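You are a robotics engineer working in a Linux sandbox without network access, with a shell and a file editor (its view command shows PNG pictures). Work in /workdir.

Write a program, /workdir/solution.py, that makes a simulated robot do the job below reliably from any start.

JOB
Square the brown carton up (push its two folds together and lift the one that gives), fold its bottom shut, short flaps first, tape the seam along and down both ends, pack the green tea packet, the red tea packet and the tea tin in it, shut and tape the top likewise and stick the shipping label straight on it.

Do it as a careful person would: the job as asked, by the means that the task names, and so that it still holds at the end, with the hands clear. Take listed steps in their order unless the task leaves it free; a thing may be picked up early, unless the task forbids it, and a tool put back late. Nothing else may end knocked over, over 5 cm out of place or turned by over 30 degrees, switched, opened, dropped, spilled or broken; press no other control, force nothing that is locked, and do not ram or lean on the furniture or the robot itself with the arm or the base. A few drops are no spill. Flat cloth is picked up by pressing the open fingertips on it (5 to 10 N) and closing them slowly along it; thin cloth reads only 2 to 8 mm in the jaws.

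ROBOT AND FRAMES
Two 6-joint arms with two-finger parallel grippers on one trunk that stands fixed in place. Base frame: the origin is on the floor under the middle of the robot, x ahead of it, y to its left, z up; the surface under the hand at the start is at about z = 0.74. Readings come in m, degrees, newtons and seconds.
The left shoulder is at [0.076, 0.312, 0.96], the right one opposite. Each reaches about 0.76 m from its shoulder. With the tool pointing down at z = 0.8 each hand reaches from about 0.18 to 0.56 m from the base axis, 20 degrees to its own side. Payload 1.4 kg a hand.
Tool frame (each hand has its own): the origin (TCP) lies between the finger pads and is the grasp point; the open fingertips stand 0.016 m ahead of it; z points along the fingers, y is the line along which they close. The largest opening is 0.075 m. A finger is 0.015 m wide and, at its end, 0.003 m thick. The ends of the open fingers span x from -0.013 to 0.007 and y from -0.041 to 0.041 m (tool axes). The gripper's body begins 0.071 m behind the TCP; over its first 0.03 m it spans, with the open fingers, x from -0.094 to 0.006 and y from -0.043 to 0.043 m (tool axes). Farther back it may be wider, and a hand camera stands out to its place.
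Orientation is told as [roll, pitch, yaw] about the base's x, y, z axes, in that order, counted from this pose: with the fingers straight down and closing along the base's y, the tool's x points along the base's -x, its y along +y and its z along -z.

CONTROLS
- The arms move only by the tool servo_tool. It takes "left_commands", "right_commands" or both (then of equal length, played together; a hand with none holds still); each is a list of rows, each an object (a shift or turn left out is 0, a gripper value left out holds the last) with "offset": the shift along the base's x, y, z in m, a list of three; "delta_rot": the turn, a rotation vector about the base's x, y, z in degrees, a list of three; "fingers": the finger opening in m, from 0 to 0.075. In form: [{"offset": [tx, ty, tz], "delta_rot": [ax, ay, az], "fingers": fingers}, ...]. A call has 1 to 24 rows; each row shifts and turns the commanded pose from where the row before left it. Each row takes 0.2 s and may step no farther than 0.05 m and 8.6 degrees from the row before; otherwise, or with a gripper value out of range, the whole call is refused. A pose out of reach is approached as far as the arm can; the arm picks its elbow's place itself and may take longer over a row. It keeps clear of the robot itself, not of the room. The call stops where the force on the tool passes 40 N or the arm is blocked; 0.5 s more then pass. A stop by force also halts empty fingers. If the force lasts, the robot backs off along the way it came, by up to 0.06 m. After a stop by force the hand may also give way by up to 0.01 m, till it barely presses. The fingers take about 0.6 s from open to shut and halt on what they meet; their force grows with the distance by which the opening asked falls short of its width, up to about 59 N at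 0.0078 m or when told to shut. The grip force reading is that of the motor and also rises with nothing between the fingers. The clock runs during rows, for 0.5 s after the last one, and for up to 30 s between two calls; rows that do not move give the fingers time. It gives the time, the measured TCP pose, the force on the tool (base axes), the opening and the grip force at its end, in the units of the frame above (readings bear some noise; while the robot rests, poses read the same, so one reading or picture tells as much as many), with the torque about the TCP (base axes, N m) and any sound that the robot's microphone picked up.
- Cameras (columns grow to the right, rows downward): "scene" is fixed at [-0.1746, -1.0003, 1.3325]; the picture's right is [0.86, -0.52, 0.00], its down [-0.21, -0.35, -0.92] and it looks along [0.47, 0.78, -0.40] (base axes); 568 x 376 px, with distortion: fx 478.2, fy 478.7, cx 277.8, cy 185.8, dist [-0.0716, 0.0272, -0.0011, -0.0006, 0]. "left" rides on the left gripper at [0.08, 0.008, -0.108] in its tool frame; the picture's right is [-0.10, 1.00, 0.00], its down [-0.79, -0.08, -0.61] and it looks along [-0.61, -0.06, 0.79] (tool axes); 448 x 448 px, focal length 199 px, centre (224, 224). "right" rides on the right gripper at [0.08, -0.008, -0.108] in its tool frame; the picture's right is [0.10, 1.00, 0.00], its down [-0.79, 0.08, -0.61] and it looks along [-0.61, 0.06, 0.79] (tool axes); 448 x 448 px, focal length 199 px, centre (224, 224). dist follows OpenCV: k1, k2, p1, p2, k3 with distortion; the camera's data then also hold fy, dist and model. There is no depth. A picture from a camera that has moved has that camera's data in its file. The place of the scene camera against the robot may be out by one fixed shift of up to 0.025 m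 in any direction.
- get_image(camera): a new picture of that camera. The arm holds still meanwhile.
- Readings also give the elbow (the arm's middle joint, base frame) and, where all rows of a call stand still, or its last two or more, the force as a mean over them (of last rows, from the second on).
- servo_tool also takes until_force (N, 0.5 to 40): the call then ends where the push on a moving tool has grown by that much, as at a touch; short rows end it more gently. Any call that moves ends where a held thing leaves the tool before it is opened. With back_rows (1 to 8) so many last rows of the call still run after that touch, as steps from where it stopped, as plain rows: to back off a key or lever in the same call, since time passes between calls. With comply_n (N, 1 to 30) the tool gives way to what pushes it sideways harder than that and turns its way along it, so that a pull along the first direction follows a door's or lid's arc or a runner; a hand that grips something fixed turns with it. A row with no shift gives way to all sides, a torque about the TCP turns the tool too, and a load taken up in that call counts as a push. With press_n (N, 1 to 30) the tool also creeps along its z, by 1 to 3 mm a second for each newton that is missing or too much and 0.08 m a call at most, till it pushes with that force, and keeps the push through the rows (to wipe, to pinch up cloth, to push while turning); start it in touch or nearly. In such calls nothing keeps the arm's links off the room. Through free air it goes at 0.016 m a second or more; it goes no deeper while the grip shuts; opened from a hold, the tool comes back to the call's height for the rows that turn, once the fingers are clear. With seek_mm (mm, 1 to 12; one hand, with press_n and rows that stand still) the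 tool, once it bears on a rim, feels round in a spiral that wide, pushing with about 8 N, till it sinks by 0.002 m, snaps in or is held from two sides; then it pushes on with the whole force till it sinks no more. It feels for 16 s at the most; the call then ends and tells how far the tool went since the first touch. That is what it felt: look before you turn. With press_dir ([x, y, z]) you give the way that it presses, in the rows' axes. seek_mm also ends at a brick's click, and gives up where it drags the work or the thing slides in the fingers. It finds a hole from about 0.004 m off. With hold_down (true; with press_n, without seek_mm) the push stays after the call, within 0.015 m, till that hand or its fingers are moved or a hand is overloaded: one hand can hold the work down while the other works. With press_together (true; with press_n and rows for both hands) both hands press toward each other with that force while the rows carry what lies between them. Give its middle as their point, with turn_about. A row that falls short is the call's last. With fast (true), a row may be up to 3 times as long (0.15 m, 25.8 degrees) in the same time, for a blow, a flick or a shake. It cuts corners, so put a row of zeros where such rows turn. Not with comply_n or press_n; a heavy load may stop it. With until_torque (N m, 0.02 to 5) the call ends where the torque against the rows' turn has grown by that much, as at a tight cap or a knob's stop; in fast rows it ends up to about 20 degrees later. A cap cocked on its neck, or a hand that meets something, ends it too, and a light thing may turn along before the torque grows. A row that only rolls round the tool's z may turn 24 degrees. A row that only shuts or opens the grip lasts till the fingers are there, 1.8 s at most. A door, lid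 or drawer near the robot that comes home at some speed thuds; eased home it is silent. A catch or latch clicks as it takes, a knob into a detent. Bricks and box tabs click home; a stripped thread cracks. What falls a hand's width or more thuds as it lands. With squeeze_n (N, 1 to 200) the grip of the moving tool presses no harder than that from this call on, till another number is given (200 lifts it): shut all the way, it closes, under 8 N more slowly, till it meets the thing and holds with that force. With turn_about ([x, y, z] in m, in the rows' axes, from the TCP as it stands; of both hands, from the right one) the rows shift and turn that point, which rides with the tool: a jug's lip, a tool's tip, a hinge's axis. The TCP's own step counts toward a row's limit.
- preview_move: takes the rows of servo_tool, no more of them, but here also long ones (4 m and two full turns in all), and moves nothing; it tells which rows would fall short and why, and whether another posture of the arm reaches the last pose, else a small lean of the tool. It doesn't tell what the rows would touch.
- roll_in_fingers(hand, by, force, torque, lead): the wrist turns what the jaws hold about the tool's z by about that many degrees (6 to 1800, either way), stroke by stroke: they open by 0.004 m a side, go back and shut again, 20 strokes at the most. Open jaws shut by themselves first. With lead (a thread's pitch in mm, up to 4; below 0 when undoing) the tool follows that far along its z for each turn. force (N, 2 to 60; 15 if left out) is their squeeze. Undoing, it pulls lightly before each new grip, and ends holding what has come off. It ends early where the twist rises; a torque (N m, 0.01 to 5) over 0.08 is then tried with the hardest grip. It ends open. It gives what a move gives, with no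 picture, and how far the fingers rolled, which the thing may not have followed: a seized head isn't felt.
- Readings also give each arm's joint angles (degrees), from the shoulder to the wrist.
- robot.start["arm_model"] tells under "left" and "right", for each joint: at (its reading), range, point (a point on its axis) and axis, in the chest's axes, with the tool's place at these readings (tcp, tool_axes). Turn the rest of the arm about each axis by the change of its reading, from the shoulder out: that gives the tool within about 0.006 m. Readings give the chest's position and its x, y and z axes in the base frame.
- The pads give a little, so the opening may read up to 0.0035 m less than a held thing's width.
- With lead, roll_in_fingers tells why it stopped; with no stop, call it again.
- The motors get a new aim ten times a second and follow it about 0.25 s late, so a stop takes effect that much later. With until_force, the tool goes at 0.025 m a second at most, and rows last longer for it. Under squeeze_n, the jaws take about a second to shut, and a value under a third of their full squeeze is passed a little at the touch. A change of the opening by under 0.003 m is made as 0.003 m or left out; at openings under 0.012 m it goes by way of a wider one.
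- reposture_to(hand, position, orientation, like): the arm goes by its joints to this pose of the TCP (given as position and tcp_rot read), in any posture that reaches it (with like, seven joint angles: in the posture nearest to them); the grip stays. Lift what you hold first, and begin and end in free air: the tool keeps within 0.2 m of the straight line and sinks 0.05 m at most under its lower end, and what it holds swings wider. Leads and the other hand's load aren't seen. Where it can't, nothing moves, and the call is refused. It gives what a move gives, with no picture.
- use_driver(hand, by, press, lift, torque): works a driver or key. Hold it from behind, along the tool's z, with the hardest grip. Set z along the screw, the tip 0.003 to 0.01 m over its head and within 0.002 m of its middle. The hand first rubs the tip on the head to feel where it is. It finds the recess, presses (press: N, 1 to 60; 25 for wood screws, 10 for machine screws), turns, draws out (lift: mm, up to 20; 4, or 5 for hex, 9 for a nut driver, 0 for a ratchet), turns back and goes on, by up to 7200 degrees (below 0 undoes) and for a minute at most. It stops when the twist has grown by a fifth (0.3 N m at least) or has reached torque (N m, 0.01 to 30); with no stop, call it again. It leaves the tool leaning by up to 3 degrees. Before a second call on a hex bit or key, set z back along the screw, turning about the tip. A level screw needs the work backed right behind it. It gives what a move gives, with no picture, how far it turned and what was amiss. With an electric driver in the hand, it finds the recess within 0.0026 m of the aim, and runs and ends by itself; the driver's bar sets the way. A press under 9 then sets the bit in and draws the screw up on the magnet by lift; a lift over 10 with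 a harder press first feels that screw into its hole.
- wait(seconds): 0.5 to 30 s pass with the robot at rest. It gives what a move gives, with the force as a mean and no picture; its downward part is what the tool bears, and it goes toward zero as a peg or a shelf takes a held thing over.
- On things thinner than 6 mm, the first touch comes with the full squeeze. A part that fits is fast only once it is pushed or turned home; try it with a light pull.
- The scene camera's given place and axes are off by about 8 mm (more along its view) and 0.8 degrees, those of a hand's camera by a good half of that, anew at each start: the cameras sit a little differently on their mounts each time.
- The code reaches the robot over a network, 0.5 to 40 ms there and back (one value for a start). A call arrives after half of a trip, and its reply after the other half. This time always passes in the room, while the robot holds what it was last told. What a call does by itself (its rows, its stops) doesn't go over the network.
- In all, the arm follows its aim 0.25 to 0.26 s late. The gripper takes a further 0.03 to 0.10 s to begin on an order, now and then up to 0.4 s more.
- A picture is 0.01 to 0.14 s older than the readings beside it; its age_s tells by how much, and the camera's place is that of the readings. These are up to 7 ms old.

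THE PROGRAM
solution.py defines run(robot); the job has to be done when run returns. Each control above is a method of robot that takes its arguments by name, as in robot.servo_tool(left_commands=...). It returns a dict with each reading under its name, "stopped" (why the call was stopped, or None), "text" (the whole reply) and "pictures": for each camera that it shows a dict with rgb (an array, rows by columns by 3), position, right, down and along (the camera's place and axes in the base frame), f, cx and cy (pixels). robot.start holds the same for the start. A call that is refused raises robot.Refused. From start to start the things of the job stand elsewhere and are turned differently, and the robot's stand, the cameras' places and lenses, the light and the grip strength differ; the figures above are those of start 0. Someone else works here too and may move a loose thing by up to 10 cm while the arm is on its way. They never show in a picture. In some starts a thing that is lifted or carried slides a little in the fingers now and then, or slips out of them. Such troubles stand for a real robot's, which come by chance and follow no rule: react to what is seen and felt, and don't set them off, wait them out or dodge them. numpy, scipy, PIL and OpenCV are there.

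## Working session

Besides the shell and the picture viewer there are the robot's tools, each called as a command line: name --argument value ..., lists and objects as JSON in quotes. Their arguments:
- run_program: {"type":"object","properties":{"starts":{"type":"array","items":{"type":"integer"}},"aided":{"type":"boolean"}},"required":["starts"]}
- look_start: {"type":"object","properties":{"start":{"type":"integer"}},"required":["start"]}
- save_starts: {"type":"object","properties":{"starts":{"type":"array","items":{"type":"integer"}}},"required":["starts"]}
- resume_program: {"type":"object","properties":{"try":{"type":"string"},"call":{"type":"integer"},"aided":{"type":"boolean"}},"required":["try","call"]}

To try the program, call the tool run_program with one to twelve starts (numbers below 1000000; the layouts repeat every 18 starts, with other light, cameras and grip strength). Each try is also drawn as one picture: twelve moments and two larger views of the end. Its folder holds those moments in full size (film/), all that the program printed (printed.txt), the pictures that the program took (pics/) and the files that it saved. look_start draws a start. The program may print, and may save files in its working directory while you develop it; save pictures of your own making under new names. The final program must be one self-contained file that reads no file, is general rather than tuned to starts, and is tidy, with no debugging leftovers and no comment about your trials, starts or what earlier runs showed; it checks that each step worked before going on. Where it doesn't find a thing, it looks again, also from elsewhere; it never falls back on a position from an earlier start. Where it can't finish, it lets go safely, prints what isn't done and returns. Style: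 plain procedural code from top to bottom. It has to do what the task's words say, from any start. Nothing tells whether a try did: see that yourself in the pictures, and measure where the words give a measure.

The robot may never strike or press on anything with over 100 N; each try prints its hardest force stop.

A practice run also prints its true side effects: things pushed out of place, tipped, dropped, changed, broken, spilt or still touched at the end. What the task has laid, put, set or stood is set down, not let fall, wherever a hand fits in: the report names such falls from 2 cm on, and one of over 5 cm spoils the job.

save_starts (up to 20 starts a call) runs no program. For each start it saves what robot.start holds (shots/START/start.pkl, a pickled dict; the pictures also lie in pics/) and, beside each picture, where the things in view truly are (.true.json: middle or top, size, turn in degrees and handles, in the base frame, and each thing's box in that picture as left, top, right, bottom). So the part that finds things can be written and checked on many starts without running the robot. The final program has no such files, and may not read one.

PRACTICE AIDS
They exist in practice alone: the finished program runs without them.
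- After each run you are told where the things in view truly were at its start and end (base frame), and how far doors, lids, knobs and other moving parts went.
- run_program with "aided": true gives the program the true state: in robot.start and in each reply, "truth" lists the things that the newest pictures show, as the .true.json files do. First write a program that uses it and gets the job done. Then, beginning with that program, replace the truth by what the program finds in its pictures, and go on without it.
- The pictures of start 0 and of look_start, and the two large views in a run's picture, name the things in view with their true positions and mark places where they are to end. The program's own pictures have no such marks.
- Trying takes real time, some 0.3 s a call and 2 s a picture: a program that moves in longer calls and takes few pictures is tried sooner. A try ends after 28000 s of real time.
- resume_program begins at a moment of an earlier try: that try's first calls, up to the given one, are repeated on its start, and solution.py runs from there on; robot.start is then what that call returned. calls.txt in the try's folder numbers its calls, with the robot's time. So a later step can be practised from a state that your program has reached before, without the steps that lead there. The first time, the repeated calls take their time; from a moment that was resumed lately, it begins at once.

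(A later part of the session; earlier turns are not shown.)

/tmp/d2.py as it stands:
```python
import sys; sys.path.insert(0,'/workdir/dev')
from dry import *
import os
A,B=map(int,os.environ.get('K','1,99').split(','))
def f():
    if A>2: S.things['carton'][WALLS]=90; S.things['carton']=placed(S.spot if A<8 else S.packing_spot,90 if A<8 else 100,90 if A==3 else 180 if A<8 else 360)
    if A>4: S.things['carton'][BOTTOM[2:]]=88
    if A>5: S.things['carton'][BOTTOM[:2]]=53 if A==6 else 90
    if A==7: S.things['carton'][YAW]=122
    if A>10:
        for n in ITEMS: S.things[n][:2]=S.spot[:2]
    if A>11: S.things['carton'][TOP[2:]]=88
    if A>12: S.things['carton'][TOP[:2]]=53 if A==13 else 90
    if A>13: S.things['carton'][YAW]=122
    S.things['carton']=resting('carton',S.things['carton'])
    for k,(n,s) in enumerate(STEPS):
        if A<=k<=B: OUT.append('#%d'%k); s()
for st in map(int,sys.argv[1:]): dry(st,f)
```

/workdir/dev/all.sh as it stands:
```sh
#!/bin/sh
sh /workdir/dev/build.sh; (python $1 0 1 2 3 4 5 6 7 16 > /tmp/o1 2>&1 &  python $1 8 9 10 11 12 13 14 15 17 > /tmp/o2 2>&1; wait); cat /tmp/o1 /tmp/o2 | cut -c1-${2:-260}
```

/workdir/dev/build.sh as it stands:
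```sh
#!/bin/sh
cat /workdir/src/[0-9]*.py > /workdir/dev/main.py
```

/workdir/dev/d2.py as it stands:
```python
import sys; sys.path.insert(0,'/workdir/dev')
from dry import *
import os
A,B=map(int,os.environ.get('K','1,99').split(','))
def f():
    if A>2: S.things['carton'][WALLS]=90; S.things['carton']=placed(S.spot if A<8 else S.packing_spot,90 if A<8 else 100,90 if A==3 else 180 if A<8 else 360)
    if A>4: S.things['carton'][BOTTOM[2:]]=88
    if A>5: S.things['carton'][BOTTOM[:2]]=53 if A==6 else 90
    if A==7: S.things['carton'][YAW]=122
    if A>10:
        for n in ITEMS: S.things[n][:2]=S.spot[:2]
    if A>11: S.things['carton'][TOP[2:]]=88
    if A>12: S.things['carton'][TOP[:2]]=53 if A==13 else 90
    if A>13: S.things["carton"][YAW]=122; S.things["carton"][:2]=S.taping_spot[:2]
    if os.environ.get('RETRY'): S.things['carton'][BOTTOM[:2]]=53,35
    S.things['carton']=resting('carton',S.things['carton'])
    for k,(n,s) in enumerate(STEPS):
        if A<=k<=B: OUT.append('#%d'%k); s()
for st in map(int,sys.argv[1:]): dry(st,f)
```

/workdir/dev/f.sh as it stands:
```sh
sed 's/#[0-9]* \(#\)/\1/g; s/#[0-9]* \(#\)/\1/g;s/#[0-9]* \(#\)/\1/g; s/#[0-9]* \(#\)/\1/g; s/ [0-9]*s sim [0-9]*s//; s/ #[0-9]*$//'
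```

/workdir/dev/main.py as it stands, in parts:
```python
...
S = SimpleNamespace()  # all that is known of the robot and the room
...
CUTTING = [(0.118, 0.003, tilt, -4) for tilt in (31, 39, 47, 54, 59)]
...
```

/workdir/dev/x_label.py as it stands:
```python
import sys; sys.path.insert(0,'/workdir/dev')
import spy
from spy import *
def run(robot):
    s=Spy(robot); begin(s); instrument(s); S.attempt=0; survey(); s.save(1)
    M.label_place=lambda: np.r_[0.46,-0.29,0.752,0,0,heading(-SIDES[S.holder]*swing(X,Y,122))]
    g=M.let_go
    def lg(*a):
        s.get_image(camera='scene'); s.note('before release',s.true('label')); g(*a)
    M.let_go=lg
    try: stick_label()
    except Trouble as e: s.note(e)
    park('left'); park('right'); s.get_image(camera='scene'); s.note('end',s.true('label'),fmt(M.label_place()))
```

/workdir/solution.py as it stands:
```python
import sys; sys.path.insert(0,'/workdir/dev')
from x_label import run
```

```bash
cd /workdir; cat src/8a_tape.py
```

```text
# ---------------------------------------------------------------- taking and setting down

def gripping(tip, axes):
    """The tool of a hand whose fingertips and axes are these, in the axes of the thing it holds."""
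    return FINGERTIP - axes.T @ tip, axes.T


def over(state, rise=0, opening=None, press=0):
    return Aim(state[:3] + rise * Z, axes_of(state), -press * Z, opening)


def hold(hand, name, squeeze, sag=0):
    """Shuts the fingers on a thing, whose axes are the hand's working axes."""
    grip(hand, 0, squeeze_n=squeeze)
    if abs(grip(hand, 0) - GRIPPED[name]) > 0.005:
        grip(hand, GRIPPED[name] + 0.022, squeeze_n=200)
        raise Trouble(f"the fingers missed the {name}")
    point, frame = S.tool[hand]
    rims = outline(SHAPES[name])[0][::5]
    rims[:, 2] -= sag * (rims[:, 0] - rims[:, 0].min())
    S.carried[hand], S.load[hand] = name, np.c_[point + rims @ frame.T, np.full(len(rims), 0.004)]
    S.opening[hand] = GRIPPED[name]
    S.taken_from.setdefault(name, S.things[name].copy())


def let_go(hand, opening, state):
    del S.taken_from[S.carried[hand]]
    S.things[S.carried[hand]] = state * [1, 1, 1, 0, 0, 1]
    forget_load(hand)
    grip(hand, opening, squeeze_n=200)


def take(hand, name, tool, leeway, squeeze, yaw=0, goals=()):
    """Grips a thing from above, so that it can be set down at the goals.

    With a yaw it takes a thing that looks the same when turned by that much."""
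    def plan():
        state, opening = S.things[name] + yaw * np.eye(6)[YAW], min(GRIPPED[name] + 0.035, 0.07)
        return ([{hand: over(state, rise, opening)} for rise in (0.1, 0.04, 0)]
                + [{hand: over(goal, rise)} for goal in goals for rise in (0.07, 0)])

    _, near, down, *_ = approach(plan, {hand: leeway}, name, {hand: tool})
    move(near)
    settle(hand)
    creep(hand, down[hand])
    hold(hand, name, squeeze)


def set_down(hand, state):
    """Sets what a hand carries down in this state, and lifts the open hand off it."""
    name = S.carried[hand]
    board = "gun board" if name == "tape gun" else "tea board"
    _, near, down = approach(lambda: [{hand: over(state, rise)} for rise in (0.09, 0.03, 0)], {hand: []}, board, within=0.01)
    move(near, step=0.012)
    settle(hand)
    creep(hand, down[hand]._replace(force=-2.5 * Z), 0.016, 0.018)
    let_go(hand, min(GRIPPED[name] + 0.035, 0.068), state)
    move({hand: shifted(hand, 0.09 * Z)})


# ---------------------------------------------------------------- taping

HANDLE = np.array([-0.185, 0.036, -0.0205])
TO_SHIFT = gripping(HANDLE, pointing(25, 0, 0))
TO_TAPE = gripping(HANDLE, pointing(22, 0, 180))
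TAPING_YAW = 122


def gun_change(angle, pull):
    """The change of the tape gun's state when it is turned about its middle and pulled toward the arm."""
    state = S.things["tape gun"]
    middle = axes_of(state) @ [-0.12, 0.048, 0]
    return np.r_[middle - turn(angle * Z) @ middle + pull * unit((FEET["right"] - state[:3] - middle) * [1, 1, 0]), 0, 0, angle]


def shift_gun(change):
    take("right", "tape gun", TO_SHIFT, [8 * Y], 200, goals=[S.things["tape gun"] + change])
    start = S.things["tape gun"].copy()
    move(*[dict(right=over(start + share * change, 0.012)) for share in (0, 0.25, 0.5, 0.75, 1)], step=0.008)
    move(dict(right=over(start + change, press=2)), step=0.005)
    S.gun_shift += start + change - S.taken_from["tape gun"]
    let_go("right", 0.056, start + change)
    move(dict(right=shifted("right", 0.07 * Z)))


def fetch_gun():
    """Takes the tape gun. Where the wrist can't turn far enough for that, it shifts the gun first."""
    def cost(angle, pull):
        moments = [dict(right=over(S.things["tape gun"] + gun_change(angle, pull), rise, 0.056)) for rise in (0, 0.1)]
        return adapt(moments, {"right": []}, {"right": TO_TAPE}, ["tape gun"])[0] + angle / 20 + 30 * pull

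    for _ in range(3):
        look("tape gun", within=0.008)
        best = min(((angle, pull) for angle in range(0, 75, 5) for pull in (0, 0.03, 0.06, 0.09)), key=lambda choice: cost(*choice))
        if cost(0, 0) < cost(*best) + 6:
            take("right", "tape gun", TO_TAPE, [2 * Y], 200)
            move(dict(right=shifted("right", 0.1 * Z)), step=0.012)
            return
        shift_gun(gun_change(*best))
    raise Trouble("the tape gun can't be taken")


def lay_gun_as_it_was():
    if np.abs(S.gun_shift).max() > 0.01:
        shift_gun(-S.gun_shift)
        look("tape gun")


def rolling(place, height, tilt, push=0, press=0):
    """The gun's roller is in the seam's plane, so far along and above the carton's middle."""
    centre, along, across = carton_axes()
    axes = np.array([swing(-along, -Z, tilt), swing(Z, -along, tilt), -across]).T
    return Aim(centre + place * along + height * Z, axes, push * along - press * Z)


def straddling(rise, press=0):
    """Each finger of the open left hand holds a long flap down."""
    centre, along, _ = carton_axes()
    return Aim(centre + 0.065 * along + (0.054 + rise) * Z, pointing(45, heading(-along), 0), -press * Z, OPEN)


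def pinning(rise, press=0):
    """The shut left fingertips hold the carton down beside the tape's way."""
    centre, along, across = carton_axes()
    return Aim(centre + 0.06 * along + 0.056 * across + (0.054 + rise) * Z, pointing(52, heading(along) + 131, -70), -press * Z, 0)


# The roller's way: place, height, the gun's tilt, the push along the carton and the push down.
UP_THE_END = [(-0.12, 0, 85, 2), (-0.12, 0, 85, 5), (-0.12, 0.02, 85, 5.5), (-0.12, 0.04, 85, 4.5)]
FIRST_HALF = [(-0.12, 0.054, 82, 2), (-0.118, 0.064, 85), (-0.105, 0.064, 82, 0, 3)] + [(place, 0.064, 75, 0, 7) for place in (-0.08, -0.05, -0.02)]
SECOND_HALF = [(0.01, 0.064, 65, 0, 7), (0.04, 0.064, 55, 0, 7), (0.07, 0.064, 45, 0, 7), (0.095, 0.064, 40, 0, 7),
               (0.106, 0.064, 37, 0, 3), (0.117, 0.06, 35)]
OVER_THE_EDGE = (0.122, 0.045, 35)
DOWN_THE_END = [(0.118, 0.042, 35, -2.5), (0.118, 0.033, 34, -4.5), (0.118, 0.02, 32, -4.5), (0.118, 0.01, 31, -4.5)]
CUTTING = [(0.118, 0.003, tilt, -4) for tilt in (31, 39, 47, 54, 59)]
AWAY = [(0.14, 0.003, 59), (0.175, 0.025, 58), (0.18, 0.06, 58), (0.18, 0.11, 58)]


def roll_tape(way, bearing):
    """Leads the roller through these stages. Gives what was heard meanwhile."""
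    S.heard = ""
    for stage in way:
        move(dict(right=rolling(*stage)), step=0.007)
        trim(["right"], 0.7, bearing)
    return S.heard


def feel_end_wall(leeway):
    """Notes the carton where the roller feels its end. Tells whether that is about where it was expected."""
    along = carton_axes()[1]
    off = (where("right")[0] - S.aim["right"].point) @ along
    S.things["carton"][:3] += along * (off - np.clip(off, -leeway, leeway))
    return abs(off) < leeway + 0.003


def roll_over_edge():
    """Leads the roller on till it sinks beyond the carton's far edge."""
    for _ in range(8):
        move(dict(right=rolling(*OVER_THE_EDGE)), step=0.007)
        if where("right")[0][2] < S.aim["right"].point[2] + 0.006:
            return
        S.things["carton"][:3] += 0.006 * carton_axes()[1]
    raise Trouble("the roller does not find the carton's far end")


def tape_seam():
    """Holds the long flaps down and runs the tape up one end, along the seam and down the other end."""
    def first_plan():
        shut = with_flaps(upper_flaps(), 90)
        return ([dict(right=rolling(-0.2, 0.12, 60), left=straddling(0.1))]
                + [dict(right=rolling(*stage), left=straddling(0), carton=shut) for stage in (UP_THE_END[0], FIRST_HALF[-1])])

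    approach(first_plan, {"right": [], "left": [5 * X, 12 * Y, 8 * Z]})
    along = carton_axes()[1]
    move(dict(left=straddling(0.05)))
    settle("left")
    for rise, press in ((0.02, 4), (0, 8), (0, 11 if S.things["carton"][ROLL] == 180 else 15)):
        move(dict(left=straddling(rise, press)), step=0.01)
        trim(["left"], 0.7, Z)
    S.things["carton"][upper_flaps()] = 90

    move(dict(right=rolling(-0.2, 0.05, 80)), dict(right=rolling(-0.15, 0, 85)), step=0.015)
    settle("right")
    near_end = roll_tape(UP_THE_END, along)
    feel_end_wall(0.008)
    seam = roll_tape(FIRST_HALF[:1], along) + roll_tape(FIRST_HALF[1:], Z)
    if "rip" not in near_end + seam:
        raise Trouble("the tape did not take")

    move(dict(left=straddling(0.02)), dict(left=shifted("left", 0.02 * along + 0.06 * Z, opening=0)), step=0.012)
    way = (SECOND_HALF + DOWN_THE_END + CUTTING)[::2] + AWAY
    turn_hands([dict(left=pinning(0.05))] + [dict(left=pinning(0), right=rolling(*stage)) for stage in way], {"left": ANY_WAY, "right": []})
    travel(dict(left=pinning(0.05)))
    move(dict(left=pinning(0.02)))
    settle("left")
    move(dict(left=pinning(0, 12)), step=0.01)
    seam += roll_tape(SECOND_HALF, Z)
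    roll_over_edge()
    far_end = roll_tape(DOWN_THE_END[:1], along)
    for _ in range(4):
        far_end += roll_tape(DOWN_THE_END[1:2], along)
        if feel_end_wall(0.004):
            break
    far_end += roll_tape(DOWN_THE_END[2:], along)
    for stage in CUTTING:
        if "snap" not in far_end:
            far_end += roll_tape([stage], along)
    move(*[dict(right=rolling(*stage)) for stage in AWAY], step=0.008)
    if "snap" not in far_end + S.heard:
        raise Trouble("the tape was not cut")
    move(dict(left=pinning(0.03)), step=0.012)
    withdraw(["left"], 0.06)
    park("left")
    if "rip" not in near_end or "snap" in near_end + seam:
        raise Trouble("the tape does not run in one piece from the near end")


def taped_share(points, aside):
    """The share of the points that differ in colour from the card beside them, in the picture that shows it best."""
    shares = []
    for view in S.views:
        depth = cv2.cvtColor(cv2.blur(view.rgb.astype(np.float32), (3, 3)), cv2.COLOR_RGB2HSV)[..., 1]
        for shift in (aside, -aside):
            sight = in_sight(view, points, all_solids()) & in_sight(view, points + shift, all_solids())
            contrast = np.abs(pixel(depth, project(view, points)) - pixel(depth, project(view, points + shift)))
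            if sight.sum() > 4:
                shares.append(np.mean(contrast[sight] > 0.08))
    return max(shares, default=1)


def check_seam():
    """Looks whether the tape lies on both long flaps and down the far end."""
    centre, along, across = carton_axes()
    face("right", centre + 0.04 * Z, 0.3)
    face("left", centre + 0.07 * along + 0.04 * Z, 0.3, slant=along + Z)
    look("carton")
    centre, along, across = carton_axes()
    steps = np.linspace(-1, 1, 9)[:, None]
    stretches = [centre + 0.09 * steps * along + side * 0.007 * across + 0.055 * Z for side in (-1, 1)]
    stretches.append(centre + 0.11 * along + (0.03 + 0.01 * steps) * Z)
    if min(taped_share(points, 0.05 * across) for points in stretches) < 0.5:
        raise Trouble("a stretch of the seam or its end is bare")


def seal():
    if S.attempt:
        look("carton", flaps=upper_flaps()[:2])
    if not S.taped:
        if "right" not in S.carried:
            bring(S.taping_spot, TAPING_YAW)
            fetch_gun()
        tape_seam()
        S.taped = True
    if "tape gun" in S.taken_from:
        if "right" not in S.carried:
            fetch_gun()
        set_down("right", S.taken_from["tape gun"])
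    S.taped = False
    check_seam()
```

```bash
cd /workdir; cat >> dev/dry.py <<'EOF'
_rt=M.roll_tape
def rt2(way,b):
    _rt(way,b); S.heard='snap' if way[0] in CUTTING else 'rip'; return S.heard
M.roll_tape=rt2
EOF
K=6,7 sh dev/all.sh dev/d2.py 300 | sh dev/f.sh;  K=13,14 sh dev/all.sh dev/d2.py 300 | sh dev/f.sh | grep '#'; cat dev/wrapper.py; cat dev/spy.py
```

```text
0 spot [420. -96.]
1 spot [ 420. -197.]
2 spot [420. -93.]
3 spot [ 420. -186.]
4 spot [ 480. -297.] #6 carry:c18{} take:c10{4r:tape g-6(b6)} grip:r[sp19 room-4 arm153] #7 carry:c8{9r:carton3(b7)}
5 spot [ 420. -103.]
6 spot [ 420. -246.]
7 spot [ 370. -141.]
16 spot [414. -97.]
8 spot [ 420. -103.]
9 spot [ 425. -229.]
10 spot [ 412. -166.]
11 spot [ 424. -148.]
12 spot [ 420. -195.]
13 spot [ 382. -191.]
14 spot [ 439. -161.]
15 spot [ 420. -143.]
17 spot [ 419. -111.]
4 spot [ 480. -297.] #13 carry:c9{} take:c10{4r:tape g-6(b6)} grip:r[sp19 room-4 arm139] #14 take:c9{4r:tape g-5(b21)} grip:r[sp40 room-3 arm283]
7 spot [ 370. -141.] #13 carry:c4{}
13 spot [ 382. -191.] #13 carry:c3{}
import sys; sys.path.insert(0,'/workdir/dev')
import spy
def run(robot): spy.go(robot)
"""dev wrapper: logs calls and truth"""
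import sys,pickle,time,json,glob,os,traceback,numpy as np; sys.path.insert(0,'/workdir/dev')
import main as M
from main import *
np.set_printoptions(precision=4,suppress=True,linewidth=220)
def body_points(th):
    t=np.radians(th); d=0.15*np.array([-np.cos(t),np.sin(t),0]); A=np.array([.105,0,0]); B=-A; U=np.array([0,0,1.])
    mids=dict(front=0*A,right=B+d/2,back=d,left=A+d/2); out={}
    nrm=dict(front=-Y,back=Y,right=np.array([-np.sin(t),-np.cos(t),0]),left=np.array([np.sin(t),np.cos(t),0]))
    for k,m in mids.items():
        out[(k+' wall' if k!='front' else 'brown carton','centre')]=m+0.0017*nrm[k]
        hz=0.0505 if k in('front','back') else 0.047
        out[(k+' top flap','pivot')]=m+0.0017*nrm[k]+hz*U; out[(k+' bottom flap','pivot')]=m+0.0017*nrm[k]-hz*U
    out[('right wall','pivot')]=B; out[('back wall','pivot')]=B+d; out[('left wall','pivot')]=A+d
    return out
def true_carton(T):
    try:
        th=T['left wall']['now'] if 'left wall' in T else T['right wall']['now'] if 'right wall' in T else 180-T['back wall']['now']
        B=body_points(th); ks=[k for k in B if k[0] in T]
        P=np.array([B[k] for k in ks]); Q=np.array([T[k[0]][k[1]] for k in ks])
        R=Rotation.align_vectors(Q-Q.mean(0),P-P.mean(0))[0].as_matrix(); o=Q.mean(0)-R@P.mean(0)
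        c=o+R@(B[('back wall','centre')]-[0,0.0017,0])/2
        fl=[T.get(f'{w} {e} flap',{}).get('now',np.nan) for e in ('bottom','top') for w in ('front','back','left','right')]
        return np.r_[c,Rotation.from_matrix(R).as_euler('xyz',degrees=True),th,fl]
    except Exception as e: return None
def fmt(s):
    if s is None: return '?'
    o='(%.0f %.0f %.0f) r%.0f p%.0f y%.1f'%(*(np.array(s[:3])*1000),s[3]%360 if s[3]%360<350 else s[3]%360-360,s[4],s[5])
    if len(s)>6: o+=' w%.1f ['%s[6]+' '.join('%.0f'%x for x in s[7:11])+'|'+' '.join('%.0f'%x for x in s[11:])+']'
    return o
NAMES={'tape gun':'red tape gun','label':'shipping label','feeder':'shipping label'}
class Spy:
    def __init__(s,robot):
        s.r=robot; s.start=robot.start; s.Refused=robot.Refused; s.truth={}; s.packets=[]; s.all={}; s.n=0; s.t=robot.start.get('t',0)
        s.f=open('notes.txt','w',buffering=1); s.g=open('log.txt','w',buffering=1); s.take(robot.start)
    def take(s,r):
        if r.get('truth'):
            s.truth={t['name'].replace('brown carton ',''):t for t in r['truth']}; s.all.update(s.truth); s.packets=[t for t in r['truth'] if t['name']=='tea packet']
        if 't' in r: s.t=r['t']
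        return r
    def note(s,*a): print(f'[{s.n} {s.t:.0f}s]',*a,file=s.f); print(f'[{s.n} {s.t:.0f}s] ##',*a,file=s.g)
    def true(s,name):
        if name=='carton': return fmt(true_carton(s.truth))
        t=s.truth.get(NAMES.get(name,name))
        if 'packet' in name and s.packets: t=min(s.packets,key=lambda t:np.linalg.norm(np.array(t['centre'])-S.things[name][:3]))
        if not t: return '?'
        return '(%.0f %.0f %.0f) y%s t%s'%(*(np.array(t['centre'])*1000),t.get('yaw'),t.get('tilt'))+(' h%s'%(np.array(t['handles'][0])*1000).round() if t.get('handles') else '')
    def __getattr__(s,k):
        def call(**kw):
            r=s.take(getattr(s.r,k)(**kw)); s.n+=1
            if r.get('stopped') and 'until_force' not in kw: s.note('  STOP',r['stopped'][:110])
            if 'out of reach' in r.get('text',''): s.note('  SHORT',[l for l in r['text'].split('\n') if 'out of reach' in l][0].replace('out of reach, approached as far as the arm can','')[:130])
            if r.get('heard'): s.note('  HEARD',str(r['heard'])[:80])
            try:
                if k!='get_image':
                    old=S.reply; S.reply=r; fr=[f.name for f in traceback.extract_stack() if f.filename.endswith('main.py')]
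                    o=[]
                    for h in SIDES:
                        if h+'_commands' in kw:
                            p,R=where(h); o.append('%s e=%s/%.0f F=%s g%.0f'%(h[0],((p-S.aim[h].point)*1000).round().astype(int),np.linalg.norm(turn_between(R,S.aim[h].axes)),np.round(r[h+'_contact_force']).astype(int),r[h+'_finger_gap']*1000))
                    S.reply=old
                    print(f'[{s.n} {s.t:.0f}s]','/'.join(x for x in fr if x not in ('do','play','send','run'))[-34:],*o,s.true('carton'),*[s.true(n) for n in S.carried.values()],file=s.g)
                else: print(f'[{s.n}] pic',kw['camera'],file=s.g)
            except Exception as e: print('log?',repr(e),file=s.g)
            return r
        return call
    def save(s,k):
        D={a:b for a,b in vars(S).items() if a not in('robot','reply','views')}
        pickle.dump(dict(S=D,k=k,n=s.n,all=s.all,p=np.r_[S.reply['left_position'],S.reply['right_position']]),open(f'state_{s.t:.1f}_{s.n}_{k}.pkl','wb'))
def wrap_fn(name,after):
    f=getattr(M,name)
    def g(*a,**k):
        t=time.process_time(); r=f(*a,**k); after(r,time.process_time()-t,*a,**k); return r
    setattr(M,name,g)
def slim(v): return SimpleNamespace(**{k:x for k,x in vars(v).items() if k not in('shade','maps','free','lens')},lens={k:x for k,x in v.lens.items() if k!='rgb'})
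def instrument(spy):
    f=M.measure
    def keep(views,*a,**k):
        pickle.dump(dict(S={a:b for a,b in vars(S).items() if a not in('robot','reply','views')},views=[slim(v) for v in views],a=a,k=k,truth=spy.truth),open(f'look_{spy.n}.pkl','wb'))
        return f(views,*a,**k)
    M.measure=keep
    wrap_fn('measure',lambda r,dt,views,name,*a,**k: spy.note('  look',name,'%.1f'%(r*1000),''.join(v.camera[0] for v in views),'%.2f'%S.found if hasattr(S,'found') else '',fmt(S.things[name]),'TRUE',spy.true(name),'cpu%.0f'%dt))
    wrap_fn('adapt',lambda r,dt,*a,**k: spy.note('  adapt %.1f'%r[0],'cpu%.0f'%dt) if r[0]>6 and 'turn_hands' in [f.name for f in traceback.extract_stack()] else None)
    wrap_fn('taped_share',lambda r,dt,*a: spy.note('  taped %.2f'%r))
    wrap_fn('measure_grip',lambda r,dt,views,hand: spy.note('  grip',S.carried[hand],(S.tool[hand][0]*1000).round(),fmt(S.things[S.carried[hand]]),'TRUE',spy.true(S.carried[hand])))
    wrap_fn('fit',lambda r,dt,views,doubts,*a,**k: setattr(S,'found',min(r[0][n] for n in doubts if doubts[n][0]>0.005)) if any(d[0]>0.005 for d in doubts.values()) else None)
def instrument2(spy):
    f=M.trim
    def trim2(hands,*a,**k):
        fr=[x.name for x in traceback.extract_stack()]
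        if 'creep' in fr and 'pack' in fr and 'take' not in fr and lag('right')>0.008:
            spy.note('  LAG',(joints_for('right',*S.aim['right'][:2])[0]-read_joints('right')).round(1),'q',read_joints('right').round(),'T',S.reply['right_wrist_torque'],'F',S.reply['right_contact_force'])
            spy.get_image(camera='scene'); spy.get_image(camera='right')
        return f(hands,*a,**k)
    M.trim=trim2
    wrap_fn('wait',lambda r,dt,s: spy.note('  swung',spy.true('carton')) if 'carry' in [x.name for x in traceback.extract_stack()][-4:] else None)
    wrap_fn('let_go',lambda r,dt,hand,op,state: spy.note('  let go at',fmt(state[:6])))
def go(robot,first=None,last=99):
    spy=Spy(robot); k0=0
    if spy.t>0:
        p=np.r_[robot.start['left_position'],robot.start['right_position']]; best=(9,None,None)
        for f in sorted(glob.glob('/workdir/runs/*/state_*.pkl')):
            if abs(float(os.path.basename(f).split('_')[1])-spy.t)<3:
                D=pickle.load(open(f,'rb')); e=np.abs(D['p']-p).max()
                if e<=best[0]: best=(e,f,D)
        assert best[0]<0.004,best[:2]
        D=best[2]; vars(S).update(D['S']); S.robot,S.reply=spy,robot.start; vars(S).setdefault('taken_from',{}); vars(S).setdefault('taped',False); vars(S).setdefault('slots',[]); k0=D['k']; spy.n=D['n']; spy.all={**D['all'],**spy.all}; spy.note('resumed',best[1])
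    else: begin(spy)
    instrument(spy); instrument2(spy)
    M.print=lambda *a:(spy.note('PRINT',*a),print(*a))
    for k,(name,step) in enumerate(STEPS):
        if k<(k0 if first is None else first) or k>last: continue
        spy.note('=== step',k,name)
        try: ok=do(name,step)
        except Exception: spy.note(traceback.format_exc()); raise
        if not ok: spy.note('FAILED'); break
        S.reply=spy.wait(seconds=0.5); spy.save(k+1)
    spy.get_image(camera='scene'); spy.note('end',spy.true('carton'))
```

```bash
cd /workdir; df -h . | tail -1; du -sh runs; cp dev/wrapper.py solution.py; sh dev/build.sh; cp dev/main.py dev/main_076.py
```

```text
/dev/vda        252G  8.3G   73G  11% /
6.2G	runs
```

run_program --starts '[74,76,77,81,82,83,84,85,86,87,88,89]' --aided true

```text
start 74: the program ran to its end; ended at 1377 s after 980 calls; force stops 0; side effects: none; picture: runs/076_start74/film.png
truly, at the start (base frame, m): tea packet middle [0.346, 0.246, 0.768], turned -90.0 degrees; brown carton inside top [0.357, -0.102, 0.818], turned -75.0 degrees; tea packet middle [0.346, 0.084, 0.768], turned -90.0 degrees; tea tin middle [0.346, 0.165, 0.768], turned -90.0 degrees; shipping label middle [0.516, 0.165, 0.823], turned -90.0 degrees; brown carton left bottom flap middle [0.311, -0.084, 0.748], turned to 0.0 degrees (shut 90.0, open 0.0); brown carton front bottom flap middle [0.315, -0.114, 0.742], turned to 0.0 degrees (shut 90.0, open 0.0); brown carton left wall middle [0.392, -0.061, 0.748], turned to 2.0 degrees (shut 90.0, open 0.0); brown carton left top flap middle [0.474, -0.039, 0.748], turned to 0.0 degrees (shut 90.0, open 0.0); tea towel middle [0.429, 0.396, 0.768], its own corners [[0.437, 0.495, 0.749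], [0.537, 0.453, 0.745], [0.493, 0.396, 0.775], [0.313, 0.404, 0.745]], 17% lying open; brown carton back bottom flap middle [0.355, -0.258, 0.751], turned to 0.0 degrees (shut 90.0, open 0.0); brown carton front top flap middle [0.486, -0.067, 0.742], turned to 0.0 degrees (shut 90.0, open 0.0); washing tub middle [0.446, 0.415, 0.77], turned -90.0 degrees; brown carton back wall middle [0.44, -0.235, 0.751], turned to 178.0 degrees (shut 90.0, open 0.0); brown carton right bottom flap middle [0.366, -0.286, 0.744], turned to -0.0 degrees (shut 90.0, open 0.0); brown carton right wall middle [0.448, -0.264, 0.744], turned to 2.0 degrees (shut 90.0, open 0.0)
truly, at the end (base frame, m): brown carton middle [0.48, -0.167, 0.792], turned -59.0 degrees; shipping label middle [0.441, -0.196, 0.845], turned -149.0 degrees; brown carton back top flap middle [0.382, -0.228, 0.843], turned to 90.2 degrees (shut 90.0, open 0.0); brown carton right top flap middle [0.45, -0.267, 0.839], turned to 90.0 degrees (shut 90.0, open 0.0); brown carton back wall middle [0.35, -0.248, 0.792], turned to 90.8 degrees (shut 90.0, open 0.0); brown carton front top flap middle [0.448, -0.187, 0.843], turned to 90.3 degrees (shut 90.0, open 0.0); brown carton left top flap middle [0.38, -0.149, 0.839], turned to 90.0 degrees (shut 90.0, open 0.0); brown carton right wall middle [0.47, -0.299, 0.792], turned to 89.2 degrees (shut 90.0, open 0.0); tea towel middle [0.429, 0.396, 0.768], its own corners [[0.437, 0.495, 0.749], [0.537, 0.453, 0.745], [0.493, 0.396, 0.775], [0.313, 0.404, 0.745]], 17% lying open; red tape gun middle [0.436, -0.49, 0.777], turned -3.0 degrees; brown carton back bottom flap middle [0.382, -0.228, 0.742], turned to 90.0 degrees (shut 90.0, open 0.0); washing tub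 middle [0.446, 0.415, 0.77], turned -90.0 degrees; parts board middle [0.446, -0.487, 0.744], turned -92.0 degrees; brown carton left wall middle [0.36, -0.116, 0.792], turned to 89.2 degrees (shut 90.0, open 0.0); parts board middle [0.446, 0.165, 0.744], turned -90.0 degrees; label feeder middle [0.542, 0.165, 0.785], turned -90.0 degrees
truly, parts that move: brown carton left bottom flap turns from 90 (shut) to 0 (open) degrees: 0 at the start, -0.7 to 134.4 on the way, 89.7 at the end; brown carton front bottom flap turns from 90 (shut) to 0 (open) degrees: 0 at the start, 0 to 90.4 on the way, 90 at the end; brown carton left wall turns from 90 (shut) to 0 (open) degrees: 2 at the start, 2 to 135.1 on the way, 89.2 at the end; brown carton left top flap turns from 90 (shut) to 0 (open) degrees: 0 at the start, 0 to 131.1 on the way, 90 at the end; brown carton back bottom flap turns from 90 (shut) to 0 (open) degrees: 0 at the start, -2.5 to 90.3 on the way, 90 at the end; brown carton front top flap turns from 90 (shut) to 0 (open) degrees: 0 at the start, -3.7 to 90.3 on the way, 90.3 at the end; brown carton back wall turns from 90 (shut) to 0 (open) degrees: 178 at the start, 45 to 178 on the way, 90.8 at the end; brown carton right bottom flap turns from 90 (shut) to 0 (open) degrees: -0 at the start, -1.2 to 134.1 on the way, 89.7 at the end

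start 76: the program ran to its end; ended at 864 s after 618 calls; force stops 0; side effects: order gun is still touched; picture: runs/076_start76/film.png
truly, at the start (base frame, m): tea packet middle [0.468, 0.041, 0.768], turned -87.0 degrees; brown carton inside top [0.496, -0.276, 0.818], turned -103.0 degrees; tea packet middle [0.476, -0.121, 0.768], turned -87.0 degrees; tea tin middle [0.472, -0.04, 0.768], turned -87.0 degrees; shipping label middle [0.642, -0.032, 0.823], turned -87.0 degrees; brown carton left bottom flap middle [0.463, -0.238, 0.748], turned to 0.0 degrees (shut 90.0, open 0.0); brown carton front bottom flap middle [0.453, -0.266, 0.742], turned to 0.0 degrees (shut 90.0, open 0.0); brown carton back bottom flap middle [0.42, -0.412, 0.751], turned to 0.0 degrees (shut 90.0, open 0.0); brown carton right bottom flap middle [0.417, -0.443, 0.744], turned to -0.0 degrees (shut 90.0, open 0.0); brown carton left wall middle [0.546, -0.256, 0.748], turned to 2.0 degrees (shut 90.0, open 0.0); brown carton back wall middle [0.506, -0.432, 0.751], turned to 178.0 degrees (shut 90.0, open 0.0); brown carton right wall middle [0.5, -0.462, 0.744], turned to 2.0 degrees (shut 90.0, open 0.0); brown carton left top flap middle [0.629, -0.275, 0.748], turned to 0.0 degrees (shut 90.0, open 0.0); brown carton front top flap middle [0.626, -0.305, 0.742], turned to 0.0 degrees (shut 90.0, open 0.0); parts board middle [0.572, -0.035, 0.744], turned -87.0 degrees; tea towel middle [0.579, 0.196, 0.768], its own corners [[0.587, 0.295, 0.749], [0.687, 0.253, 0.745], [0.643, 0.196, 0.775], [0.463, 0.204, 0.745]], 17% lying open
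truly, at the end (base frame, m): brown carton middle [0.429, -0.346, 0.866], turned -53.0 degrees; tea packet middle [0.468, 0.041, 0.768], turned -87.0 degrees; brown carton inside top [0.49, -0.3, 0.911], turned -53.0 degrees; tea packet middle [0.475, -0.106, 0.768], turned -90.0 degrees; tea tin middle [0.472, -0.04, 0.768], turned -87.0 degrees; shipping label middle [0.642, -0.032, 0.823], turned -87.0 degrees; red tape gun middle [0.584, -0.446, 1.124], turned -54.0 degrees; brown carton left bottom flap middle [0.45, -0.248, 0.913], turned to 90.0 degrees (shut 90.0, open 0.0); brown carton left wall middle [0.428, -0.217, 0.866], turned to 87.9 degrees (shut 90.0, open 0.0); brown carton front bottom flap middle [0.459, -0.323, 0.917], turned to 90.2 degrees (shut 90.0, open 0.0); brown carton back bottom flap middle [0.524, -0.281, 0.917], turned to 90.3 degrees (shut 90.0, open 0.0); brown carton back wall middle [0.555, -0.259, 0.866], turned to 92.1 degrees (shut 90.0, open 0.0); brown carton right bottom flap middle [0.534, -0.357, 0.913], turned to 90.0 degrees (shut 90.0, open 0.0); brown carton left top flap middle [0.428, -0.217, 0.782], turned to -0.0 degrees (shut 90.0, open 0.0); brown carton front top flap middle [0.429, -0.346, 0.778], turned to 0.6 degrees (shut 90.0, open 0.0); brown carton right wall middle [0.556, -0.388, 0.866], turned to 87.9 degrees (shut 90.0, open 0.0)
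truly, parts that move: brown carton left bottom flap turns from 90 (shut) to 0 (open) degrees: 0 at the start, -0.8 to 117.8 on the way, 90 at the end; brown carton front bottom flap turns from 90 (shut) to 0 (open) degrees: 0 at the start, -12.1 to 90.6 on the way, 90.2 at the end; brown carton back bottom flap turns from 90 (shut) to 0 (open) degrees: 0 at the start, -1.3 to 90.3 on the way, 90.3 at the end; brown carton right bottom flap turns from 90 (shut) to 0 (open) degrees: -0 at the start, -2.7 to 132.6 on the way, 90 at the end; brown carton left wall turns from 90 (shut) to 0 (open) degrees: 2 at the start, 2 to 135.1 on the way, 87.9 at the end; brown carton back wall turns from 90 (shut) to 0 (open) degrees: 178 at the start, 45 to 178 on the way, 92.1 at the end; brown carton right wall turns from 90 (shut) to 0 (open) degrees: 2 at the start, 2 to 135.1 on the way, 87.9 at the end; brown carton left top flap turns from 90 (shut) to 0 (open) degrees: 0 at the start, -0.3 to 0 on the way, -0 at the end
Could not push the carton's folds together: the carton stays flat.
Could not tape the bottom: something is in the right hand's way.
Could not tape the bottom: the left hand cannot reach.
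Could not tape the bottom: the right hand cannot reach.

start 77: the program ran to its end; ended at 927 s after 662 calls; force stops 0; side effects: none; picture: runs/076_start77/film.png
truly, at the start (base frame, m): brown carton middle [0.495, -0.118, 0.742], turned -83.0 degrees; tea packet middle [0.38, 0.232, 0.768], turned -90.0 degrees; brown carton inside top [0.451, -0.124, 0.818], turned -83.0 degrees; tea packet middle [0.38, 0.07, 0.768], turned -90.0 degrees; tea tin middle [0.38, 0.151, 0.768], turned -90.0 degrees; shipping label middle [0.55, 0.151, 0.823], turned -90.0 degrees; brown carton left bottom flap middle [0.407, -0.098, 0.748], turned to 0.0 degrees (shut 90.0, open 0.0); brown carton front bottom flap middle [0.407, -0.129, 0.742], turned to 0.0 degrees (shut 90.0, open 0.0); parts board middle [0.48, 0.151, 0.744], turned -90.0 degrees; brown carton left wall middle [0.491, -0.088, 0.748], turned to 2.0 degrees (shut 90.0, open 0.0); brown carton back bottom flap middle [0.424, -0.278, 0.751], turned to 0.0 degrees (shut 90.0, open 0.0); label feeder middle [0.576, 0.151, 0.785], turned -90.0 degrees; tea towel middle [0.479, 0.396, 0.768], its own corners [[0.487, 0.495, 0.749], [0.587, 0.453, 0.745], [0.543, 0.396, 0.775], [0.363, 0.404, 0.745]], 17% lying open; brown carton right bottom flap middle [0.432, -0.307, 0.744], turned to -0.0 degrees (shut 90.0, open 0.0); brown carton back wall middle [0.512, -0.267, 0.751], turned to 178.0 degrees (shut 90.0, open 0.0); washing tub middle [0.496, 0.415, 0.77], turned -90.0 degrees
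truly, at the end (base frame, m): brown carton middle [0.494, -0.195, 0.792], turned -80.0 degrees; tea packet middle [0.381, 0.063, 0.774], turned -9.0 degrees; tea tin middle [0.38, 0.151, 0.768], turned -90.0 degrees; shipping label middle [0.55, 0.151, 0.823], turned -90.0 degrees; brown carton left top flap middle [0.399, -0.106, 0.877], turned to -0.0 degrees (shut 90.0, open 0.0); parts board middle [0.48, 0.151, 0.744], turned -90.0 degrees; brown carton left wall middle [0.399, -0.106, 0.792], turned to 88.1 degrees (shut 90.0, open 0.0); label feeder middle [0.576, 0.151, 0.785], turned -90.0 degrees; brown carton front top flap middle [0.493, -0.195, 0.881], turned to 0.8 degrees (shut 90.0, open 0.0); brown carton back top flap middle [0.344, -0.227, 0.881], turned to 0.8 degrees (shut 90.0, open 0.0); brown carton back wall middle [0.343, -0.227, 0.792], turned to 91.9 degrees (shut 90.0, open 0.0); tea towel middle [0.479, 0.396, 0.768], its own corners [[0.487, 0.495, 0.749], [0.587, 0.453, 0.745], [0.543, 0.396, 0.775], [0.363, 0.404, 0.745]], 17% lying open; washing tub middle [0.496, 0.415, 0.77], turned -90.0 degrees; brown carton right top flap middle [0.438, -0.317, 0.877], turned to -1.5 degrees (shut 90.0, open 0.0); brown carton right wall middle [0.437, -0.316, 0.792], turned to 88.1 degrees (shut 90.0, open 0.0); leaflet middle [0.763, -0.144, 0.873], turned -91.0 degrees
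truly, parts that move: brown carton left bottom flap turns from 90 (shut) to 0 (open) degrees: 0 at the start, -0.6 to 134.9 on the way, 89.9 at the end; brown carton front bottom flap turns from 90 (shut) to 0 (open) degrees: 0 at the start, 0 to 90.3 on the way, 90.1 at the end; brown carton left wall turns from 90 (shut) to 0 (open) degrees: 2 at the start, 2 to 135.1 on the way, 88.1 at the end; brown carton back bottom flap turns from 90 (shut) to 0 (open) degrees: 0 at the start, -3.9 to 90.3 on the way, 90 at the end; brown carton right bottom flap turns from 90 (shut) to 0 (open) degrees: -0 at the start, -0.6 to 134.7 on the way, 89.8 at the end; brown carton back wall turns from 90 (shut) to 0 (open) degrees: 178 at the start, 45 to 178 on the way, 91.9 at the end; brown carton left top flap turns from 90 (shut) to 0 (open) degrees: 0 at the start, 0 to 0 on the way, -0 at the end; brown carton right wall turns from 90 (shut) to 0 (open) degrees: 2 at the start, 2 to 135.1 on the way, 88.1 at the end
Could not pack the red tea packet: the fingers missed the red tea packet.
Could not pack the red tea packet: the fingers missed the red tea packet.
Could not pack the red tea packet: the fingers missed the red tea packet.

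start 81: the program ran to its end; ended at 1481 s after 1065 calls; force stops 0; side effects: none; picture: runs/076_start81/film.png
truly, at the start (base frame, m): tea packet middle [0.606, -0.044, 0.768], turned 82.0 degrees; brown carton inside top [0.449, -0.223, 0.818], turned -85.0 degrees; tea packet middle [0.628, 0.116, 0.768], turned 82.0 degrees; tea tin middle [0.617, 0.036, 0.768], turned 82.0 degrees; shipping label middle [0.449, 0.06, 0.823], turned 82.0 degrees; brown carton left bottom flap middle [0.406, -0.197, 0.748], turned to 0.0 degrees (shut 90.0, open 0.0); brown carton front bottom flap middle [0.405, -0.227, 0.742], turned to 0.0 degrees (shut 90.0, open 0.0); brown carton left wall middle [0.491, -0.19, 0.748], turned to 2.0 degrees (shut 90.0, open 0.0); brown carton back bottom flap middle [0.418, -0.377, 0.751], turned to 0.0 degrees (shut 90.0, open 0.0); brown carton right bottom flap middle [0.425, -0.406, 0.744], turned to -0.0 degrees (shut 90.0, open 0.0); brown carton left top flap middle [0.576, -0.182, 0.748], turned to 0.0 degrees (shut 90.0, open 0.0); brown carton back wall middle [0.507, -0.369, 0.751], turned to 178.0 degrees (shut 90.0, open 0.0); label feeder middle [0.423, 0.063, 0.785], turned 82.0 degrees; brown carton front top flap middle [0.582, -0.212, 0.742], turned to 0.0 degrees (shut 90.0, open 0.0); tea towel middle [0.529, 0.296, 0.768], its own corners [[0.537, 0.395, 0.749], [0.637, 0.352, 0.745], [0.593, 0.296, 0.775], [0.413, 0.304, 0.745]], 17% lying open; washing tub middle [0.546, 0.315, 0.77], turned -90.0 degrees
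truly, at the end (base frame, m): brown carton middle [0.453, -0.062, 0.8], turned -31.0 degrees; shipping label middle [0.412, -0.099, 0.851], turned 51.0 degrees; brown carton front top flap middle [0.433, -0.097, 0.849], turned to 90.2 degrees (shut 90.0, open 0.0); brown carton left top flap middle [0.355, -0.094, 0.845], turned to 89.9 degrees (shut 90.0, open 0.0); brown carton back top flap middle [0.394, -0.163, 0.846], turned to 90.0 degrees (shut 90.0, open 0.0); label feeder middle [0.423, 0.064, 0.785], turned 82.0 degrees; brown carton left wall middle [0.322, -0.073, 0.799], turned to 89.8 degrees (shut 90.0, open 0.0); brown carton back wall middle [0.374, -0.194, 0.794], turned to 90.2 degrees (shut 90.0, open 0.0); parts board middle [0.518, 0.05, 0.744], turned 82.0 degrees; tea towel middle [0.529, 0.296, 0.768], its own corners [[0.537, 0.395, 0.749], [0.637, 0.352, 0.745], [0.593, 0.296, 0.775], [0.413, 0.304, 0.745]], 17% lying open; washing tub middle [0.546, 0.315, 0.77], turned -90.0 degrees
truly, parts that move: brown carton left bottom flap turns from 90 (shut) to 0 (open) degrees: 0 at the start, 0 to 134.4 on the way, 89.7 at the end; brown carton front bottom flap turns from 90 (shut) to 0 (open) degrees: 0 at the start, 0 to 91 on the way, 90 at the end; brown carton left wall turns from 90 (shut) to 0 (open) degrees: 2 at the start, 2 to 135.1 on the way, 89.8 at the end; brown carton back bottom flap turns from 90 (shut) to 0 (open) degrees: 0 at the start, -2.1 to 90.3 on the way, 90 at the end; brown carton right bottom flap turns from 90 (shut) to 0 (open) degrees: -0 at the start, -0 to 132.8 on the way, 89.7 at the end; brown carton left top flap turns from 90 (shut) to 0 (open) degrees: 0 at the start, -1.2 to 132.1 on the way, 89.9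 at the end; brown carton back wall turns from 90 (shut) to 0 (open) degrees: 178 at the start, 45 to 178 on the way, 90.2 at the end; brown carton front top flap turns from 90 (shut) to 0 (open) degrees: 0 at the start, -5.1 to 90.3 on the way, 90.2 at the end
Could not fold the long bottom flaps: a flap stands up again.
Could not pack the green tea packet: something is in the left hand's way.
Could not pack the green tea packet: something is in the left hand's way.
Could not stick the label on: the right hand cannot reach.
Could not stick the label on: the label is not straight on the carton.
Could not stick the label on: the feeder was not found.

start 82: the program ran to its end; ended at 1315 s after 903 calls; force stops 0; side effects: none; picture: runs/076_start82/film.png
truly, at the start (base frame, m): brown carton middle [0.46, -0.149, 0.742], turned -106.0 degrees; tea packet middle [0.332, 0.192, 0.768], turned -93.0 degrees; brown carton inside top [0.418, -0.137, 0.818], turned -106.0 degrees; tea packet middle [0.323, 0.03, 0.768], turned -93.0 degrees; tea tin middle [0.328, 0.111, 0.768], turned -93.0 degrees; shipping label middle [0.497, 0.101, 0.823], turned -93.0 degrees; brown carton front bottom flap middle [0.375, -0.125, 0.742], turned to 0.0 degrees (shut 90.0, open 0.0); brown carton left bottom flap middle [0.387, -0.097, 0.748], turned to 0.0 degrees (shut 90.0, open 0.0); tea towel middle [0.429, 0.346, 0.768], its own corners [[0.437, 0.445, 0.749], [0.537, 0.403, 0.745], [0.493, 0.346, 0.775], [0.313, 0.354, 0.745]], 17% lying open; brown carton back bottom flap middle [0.335, -0.269, 0.751], turned to 0.0 degrees (shut 90.0, open 0.0); washing tub middle [0.446, 0.365, 0.77], turned -90.0 degrees; brown carton right bottom flap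 middle [0.33, -0.299, 0.744], turned to -0.0 degrees (shut 90.0, open 0.0); brown carton left wall middle [0.469, -0.12, 0.748], turned to 2.0 degrees (shut 90.0, open 0.0); brown carton back wall middle [0.42, -0.293, 0.751], turned to 178.0 degrees (shut 90.0, open 0.0); brown carton right wall middle [0.412, -0.322, 0.744], turned to 2.0 degrees (shut 90.0, open 0.0); brown carton left top flap middle [0.55, -0.142, 0.748], turned to 0.0 degrees (shut 90.0, open 0.0)
truly, at the end (base frame, m): brown carton middle [0.497, -0.093, 0.792], turned -55.0 degrees; shipping label middle [0.457, -0.12, 0.845], turned -146.0 degrees; brown carton back top flap middle [0.403, -0.16, 0.843], turned to 90.2 degrees (shut 90.0, open 0.0); brown carton right top flap middle [0.474, -0.193, 0.839], turned to 90.0 degrees (shut 90.0, open 0.0); brown carton back wall middle [0.372, -0.182, 0.792], turned to 90.1 degrees (shut 90.0, open 0.0); tea towel middle [0.429, 0.346, 0.768], its own corners [[0.437, 0.445, 0.749], [0.537, 0.403, 0.745], [0.493, 0.346, 0.775], [0.313, 0.354, 0.745]], 17% lying open; brown carton right wall middle [0.496, -0.224, 0.792], turned to 89.9 degrees (shut 90.0, open 0.0); washing tub middle [0.446, 0.365, 0.77], turned -90.0 degrees; brown carton front top flap middle [0.466, -0.115, 0.843], turned to 90.3 degrees (shut 90.0, open 0.0); brown carton left top flap middle [0.395, -0.081, 0.839], turned to 90.0 degrees (shut 90.0, open 0.0); red tape gun middle [0.433, -0.554, 0.777], turned 0.0 degrees; parts board middle [0.443, -0.558, 0.744], turned -94.0 degrees; brown carton left wall middle [0.373, -0.05, 0.792], turned to 89.9 degrees (shut 90.0, open 0.0)
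truly, parts that move: brown carton front bottom flap turns from 90 (shut) to 0 (open) degrees: 0 at the start, -0.9 to 90.6 on the way, 90 at the end; brown carton left bottom flap turns from 90 (shut) to 0 (open) degrees: 0 at the start, 0 to 134.6 on the way, 89.7 at the end; brown carton back bottom flap turns from 90 (shut) to 0 (open) degrees: 0 at the start, -2.4 to 90.3 on the way, 90 at the end; brown carton right bottom flap turns from 90 (shut) to 0 (open) degrees: -0 at the start, -0 to 132.4 on the way, 89.7 at the end; brown carton left wall turns from 90 (shut) to 0 (open) degrees: 2 at the start, 2 to 135.1 on the way, 89.9 at the end; brown carton back wall turns from 90 (shut) to 0 (open) degrees: 178 at the start, 45 to 178 on the way, 90.1 at the end; brown carton right wall turns from 90 (shut) to 0 (open) degrees: 2 at the start, 2 to 135.1 on the way, 89.9 at the end; brown carton left top flap turns from 90 (shut) to 0 (open) degrees: 0 at the start, -1.5 to 132 on the way, 90 at the end
Could not pack the red tea packet: the red tea packet slipped out of the fingers.

start 83: the program ran to its end; ended at 673 s after 446 calls; force stops 0; side effects: order gun is still touched; picture: runs/076_start83/film.png
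truly, at the start (base frame, m): tea packet middle [0.428, 0.192, 0.768], turned -88.0 degrees; brown carton inside top [0.468, -0.144, 0.818], turned -85.0 degrees; tea packet middle [0.433, 0.03, 0.768], turned -88.0 degrees; tea tin middle [0.431, 0.111, 0.768], turned -88.0 degrees; shipping label middle [0.6, 0.116, 0.823], turned -88.0 degrees; brown carton left bottom flap middle [0.425, -0.117, 0.748], turned to 0.0 degrees (shut 90.0, open 0.0); brown carton front bottom flap middle [0.424, -0.147, 0.742], turned to 0.0 degrees (shut 90.0, open 0.0); brown carton left wall middle [0.509, -0.11, 0.748], turned to 2.0 degrees (shut 90.0, open 0.0); brown carton back bottom flap middle [0.437, -0.297, 0.751], turned to 0.0 degrees (shut 90.0, open 0.0); parts board middle [0.53, 0.114, 0.744], turned -88.0 degrees; brown carton right bottom flap middle [0.443, -0.326, 0.744], turned to -0.0 degrees (shut 90.0, open 0.0); brown carton back wall middle [0.525, -0.289, 0.751], turned to 178.0 degrees (shut 90.0, open 0.0); brown carton left top flap middle [0.594, -0.102, 0.748], turned to 0.0 degrees (shut 90.0, open 0.0); brown carton front top flap middle [0.601, -0.132, 0.742], turned to 0.0 degrees (shut 90.0, open 0.0); label feeder middle [0.626, 0.117, 0.785], turned -88.0 degrees; tea towel middle [0.529, 0.346, 0.768], its own corners [[0.537, 0.445, 0.749], [0.637, 0.402, 0.745], [0.593, 0.346, 0.775], [0.413, 0.354, 0.745]], 17% lying open
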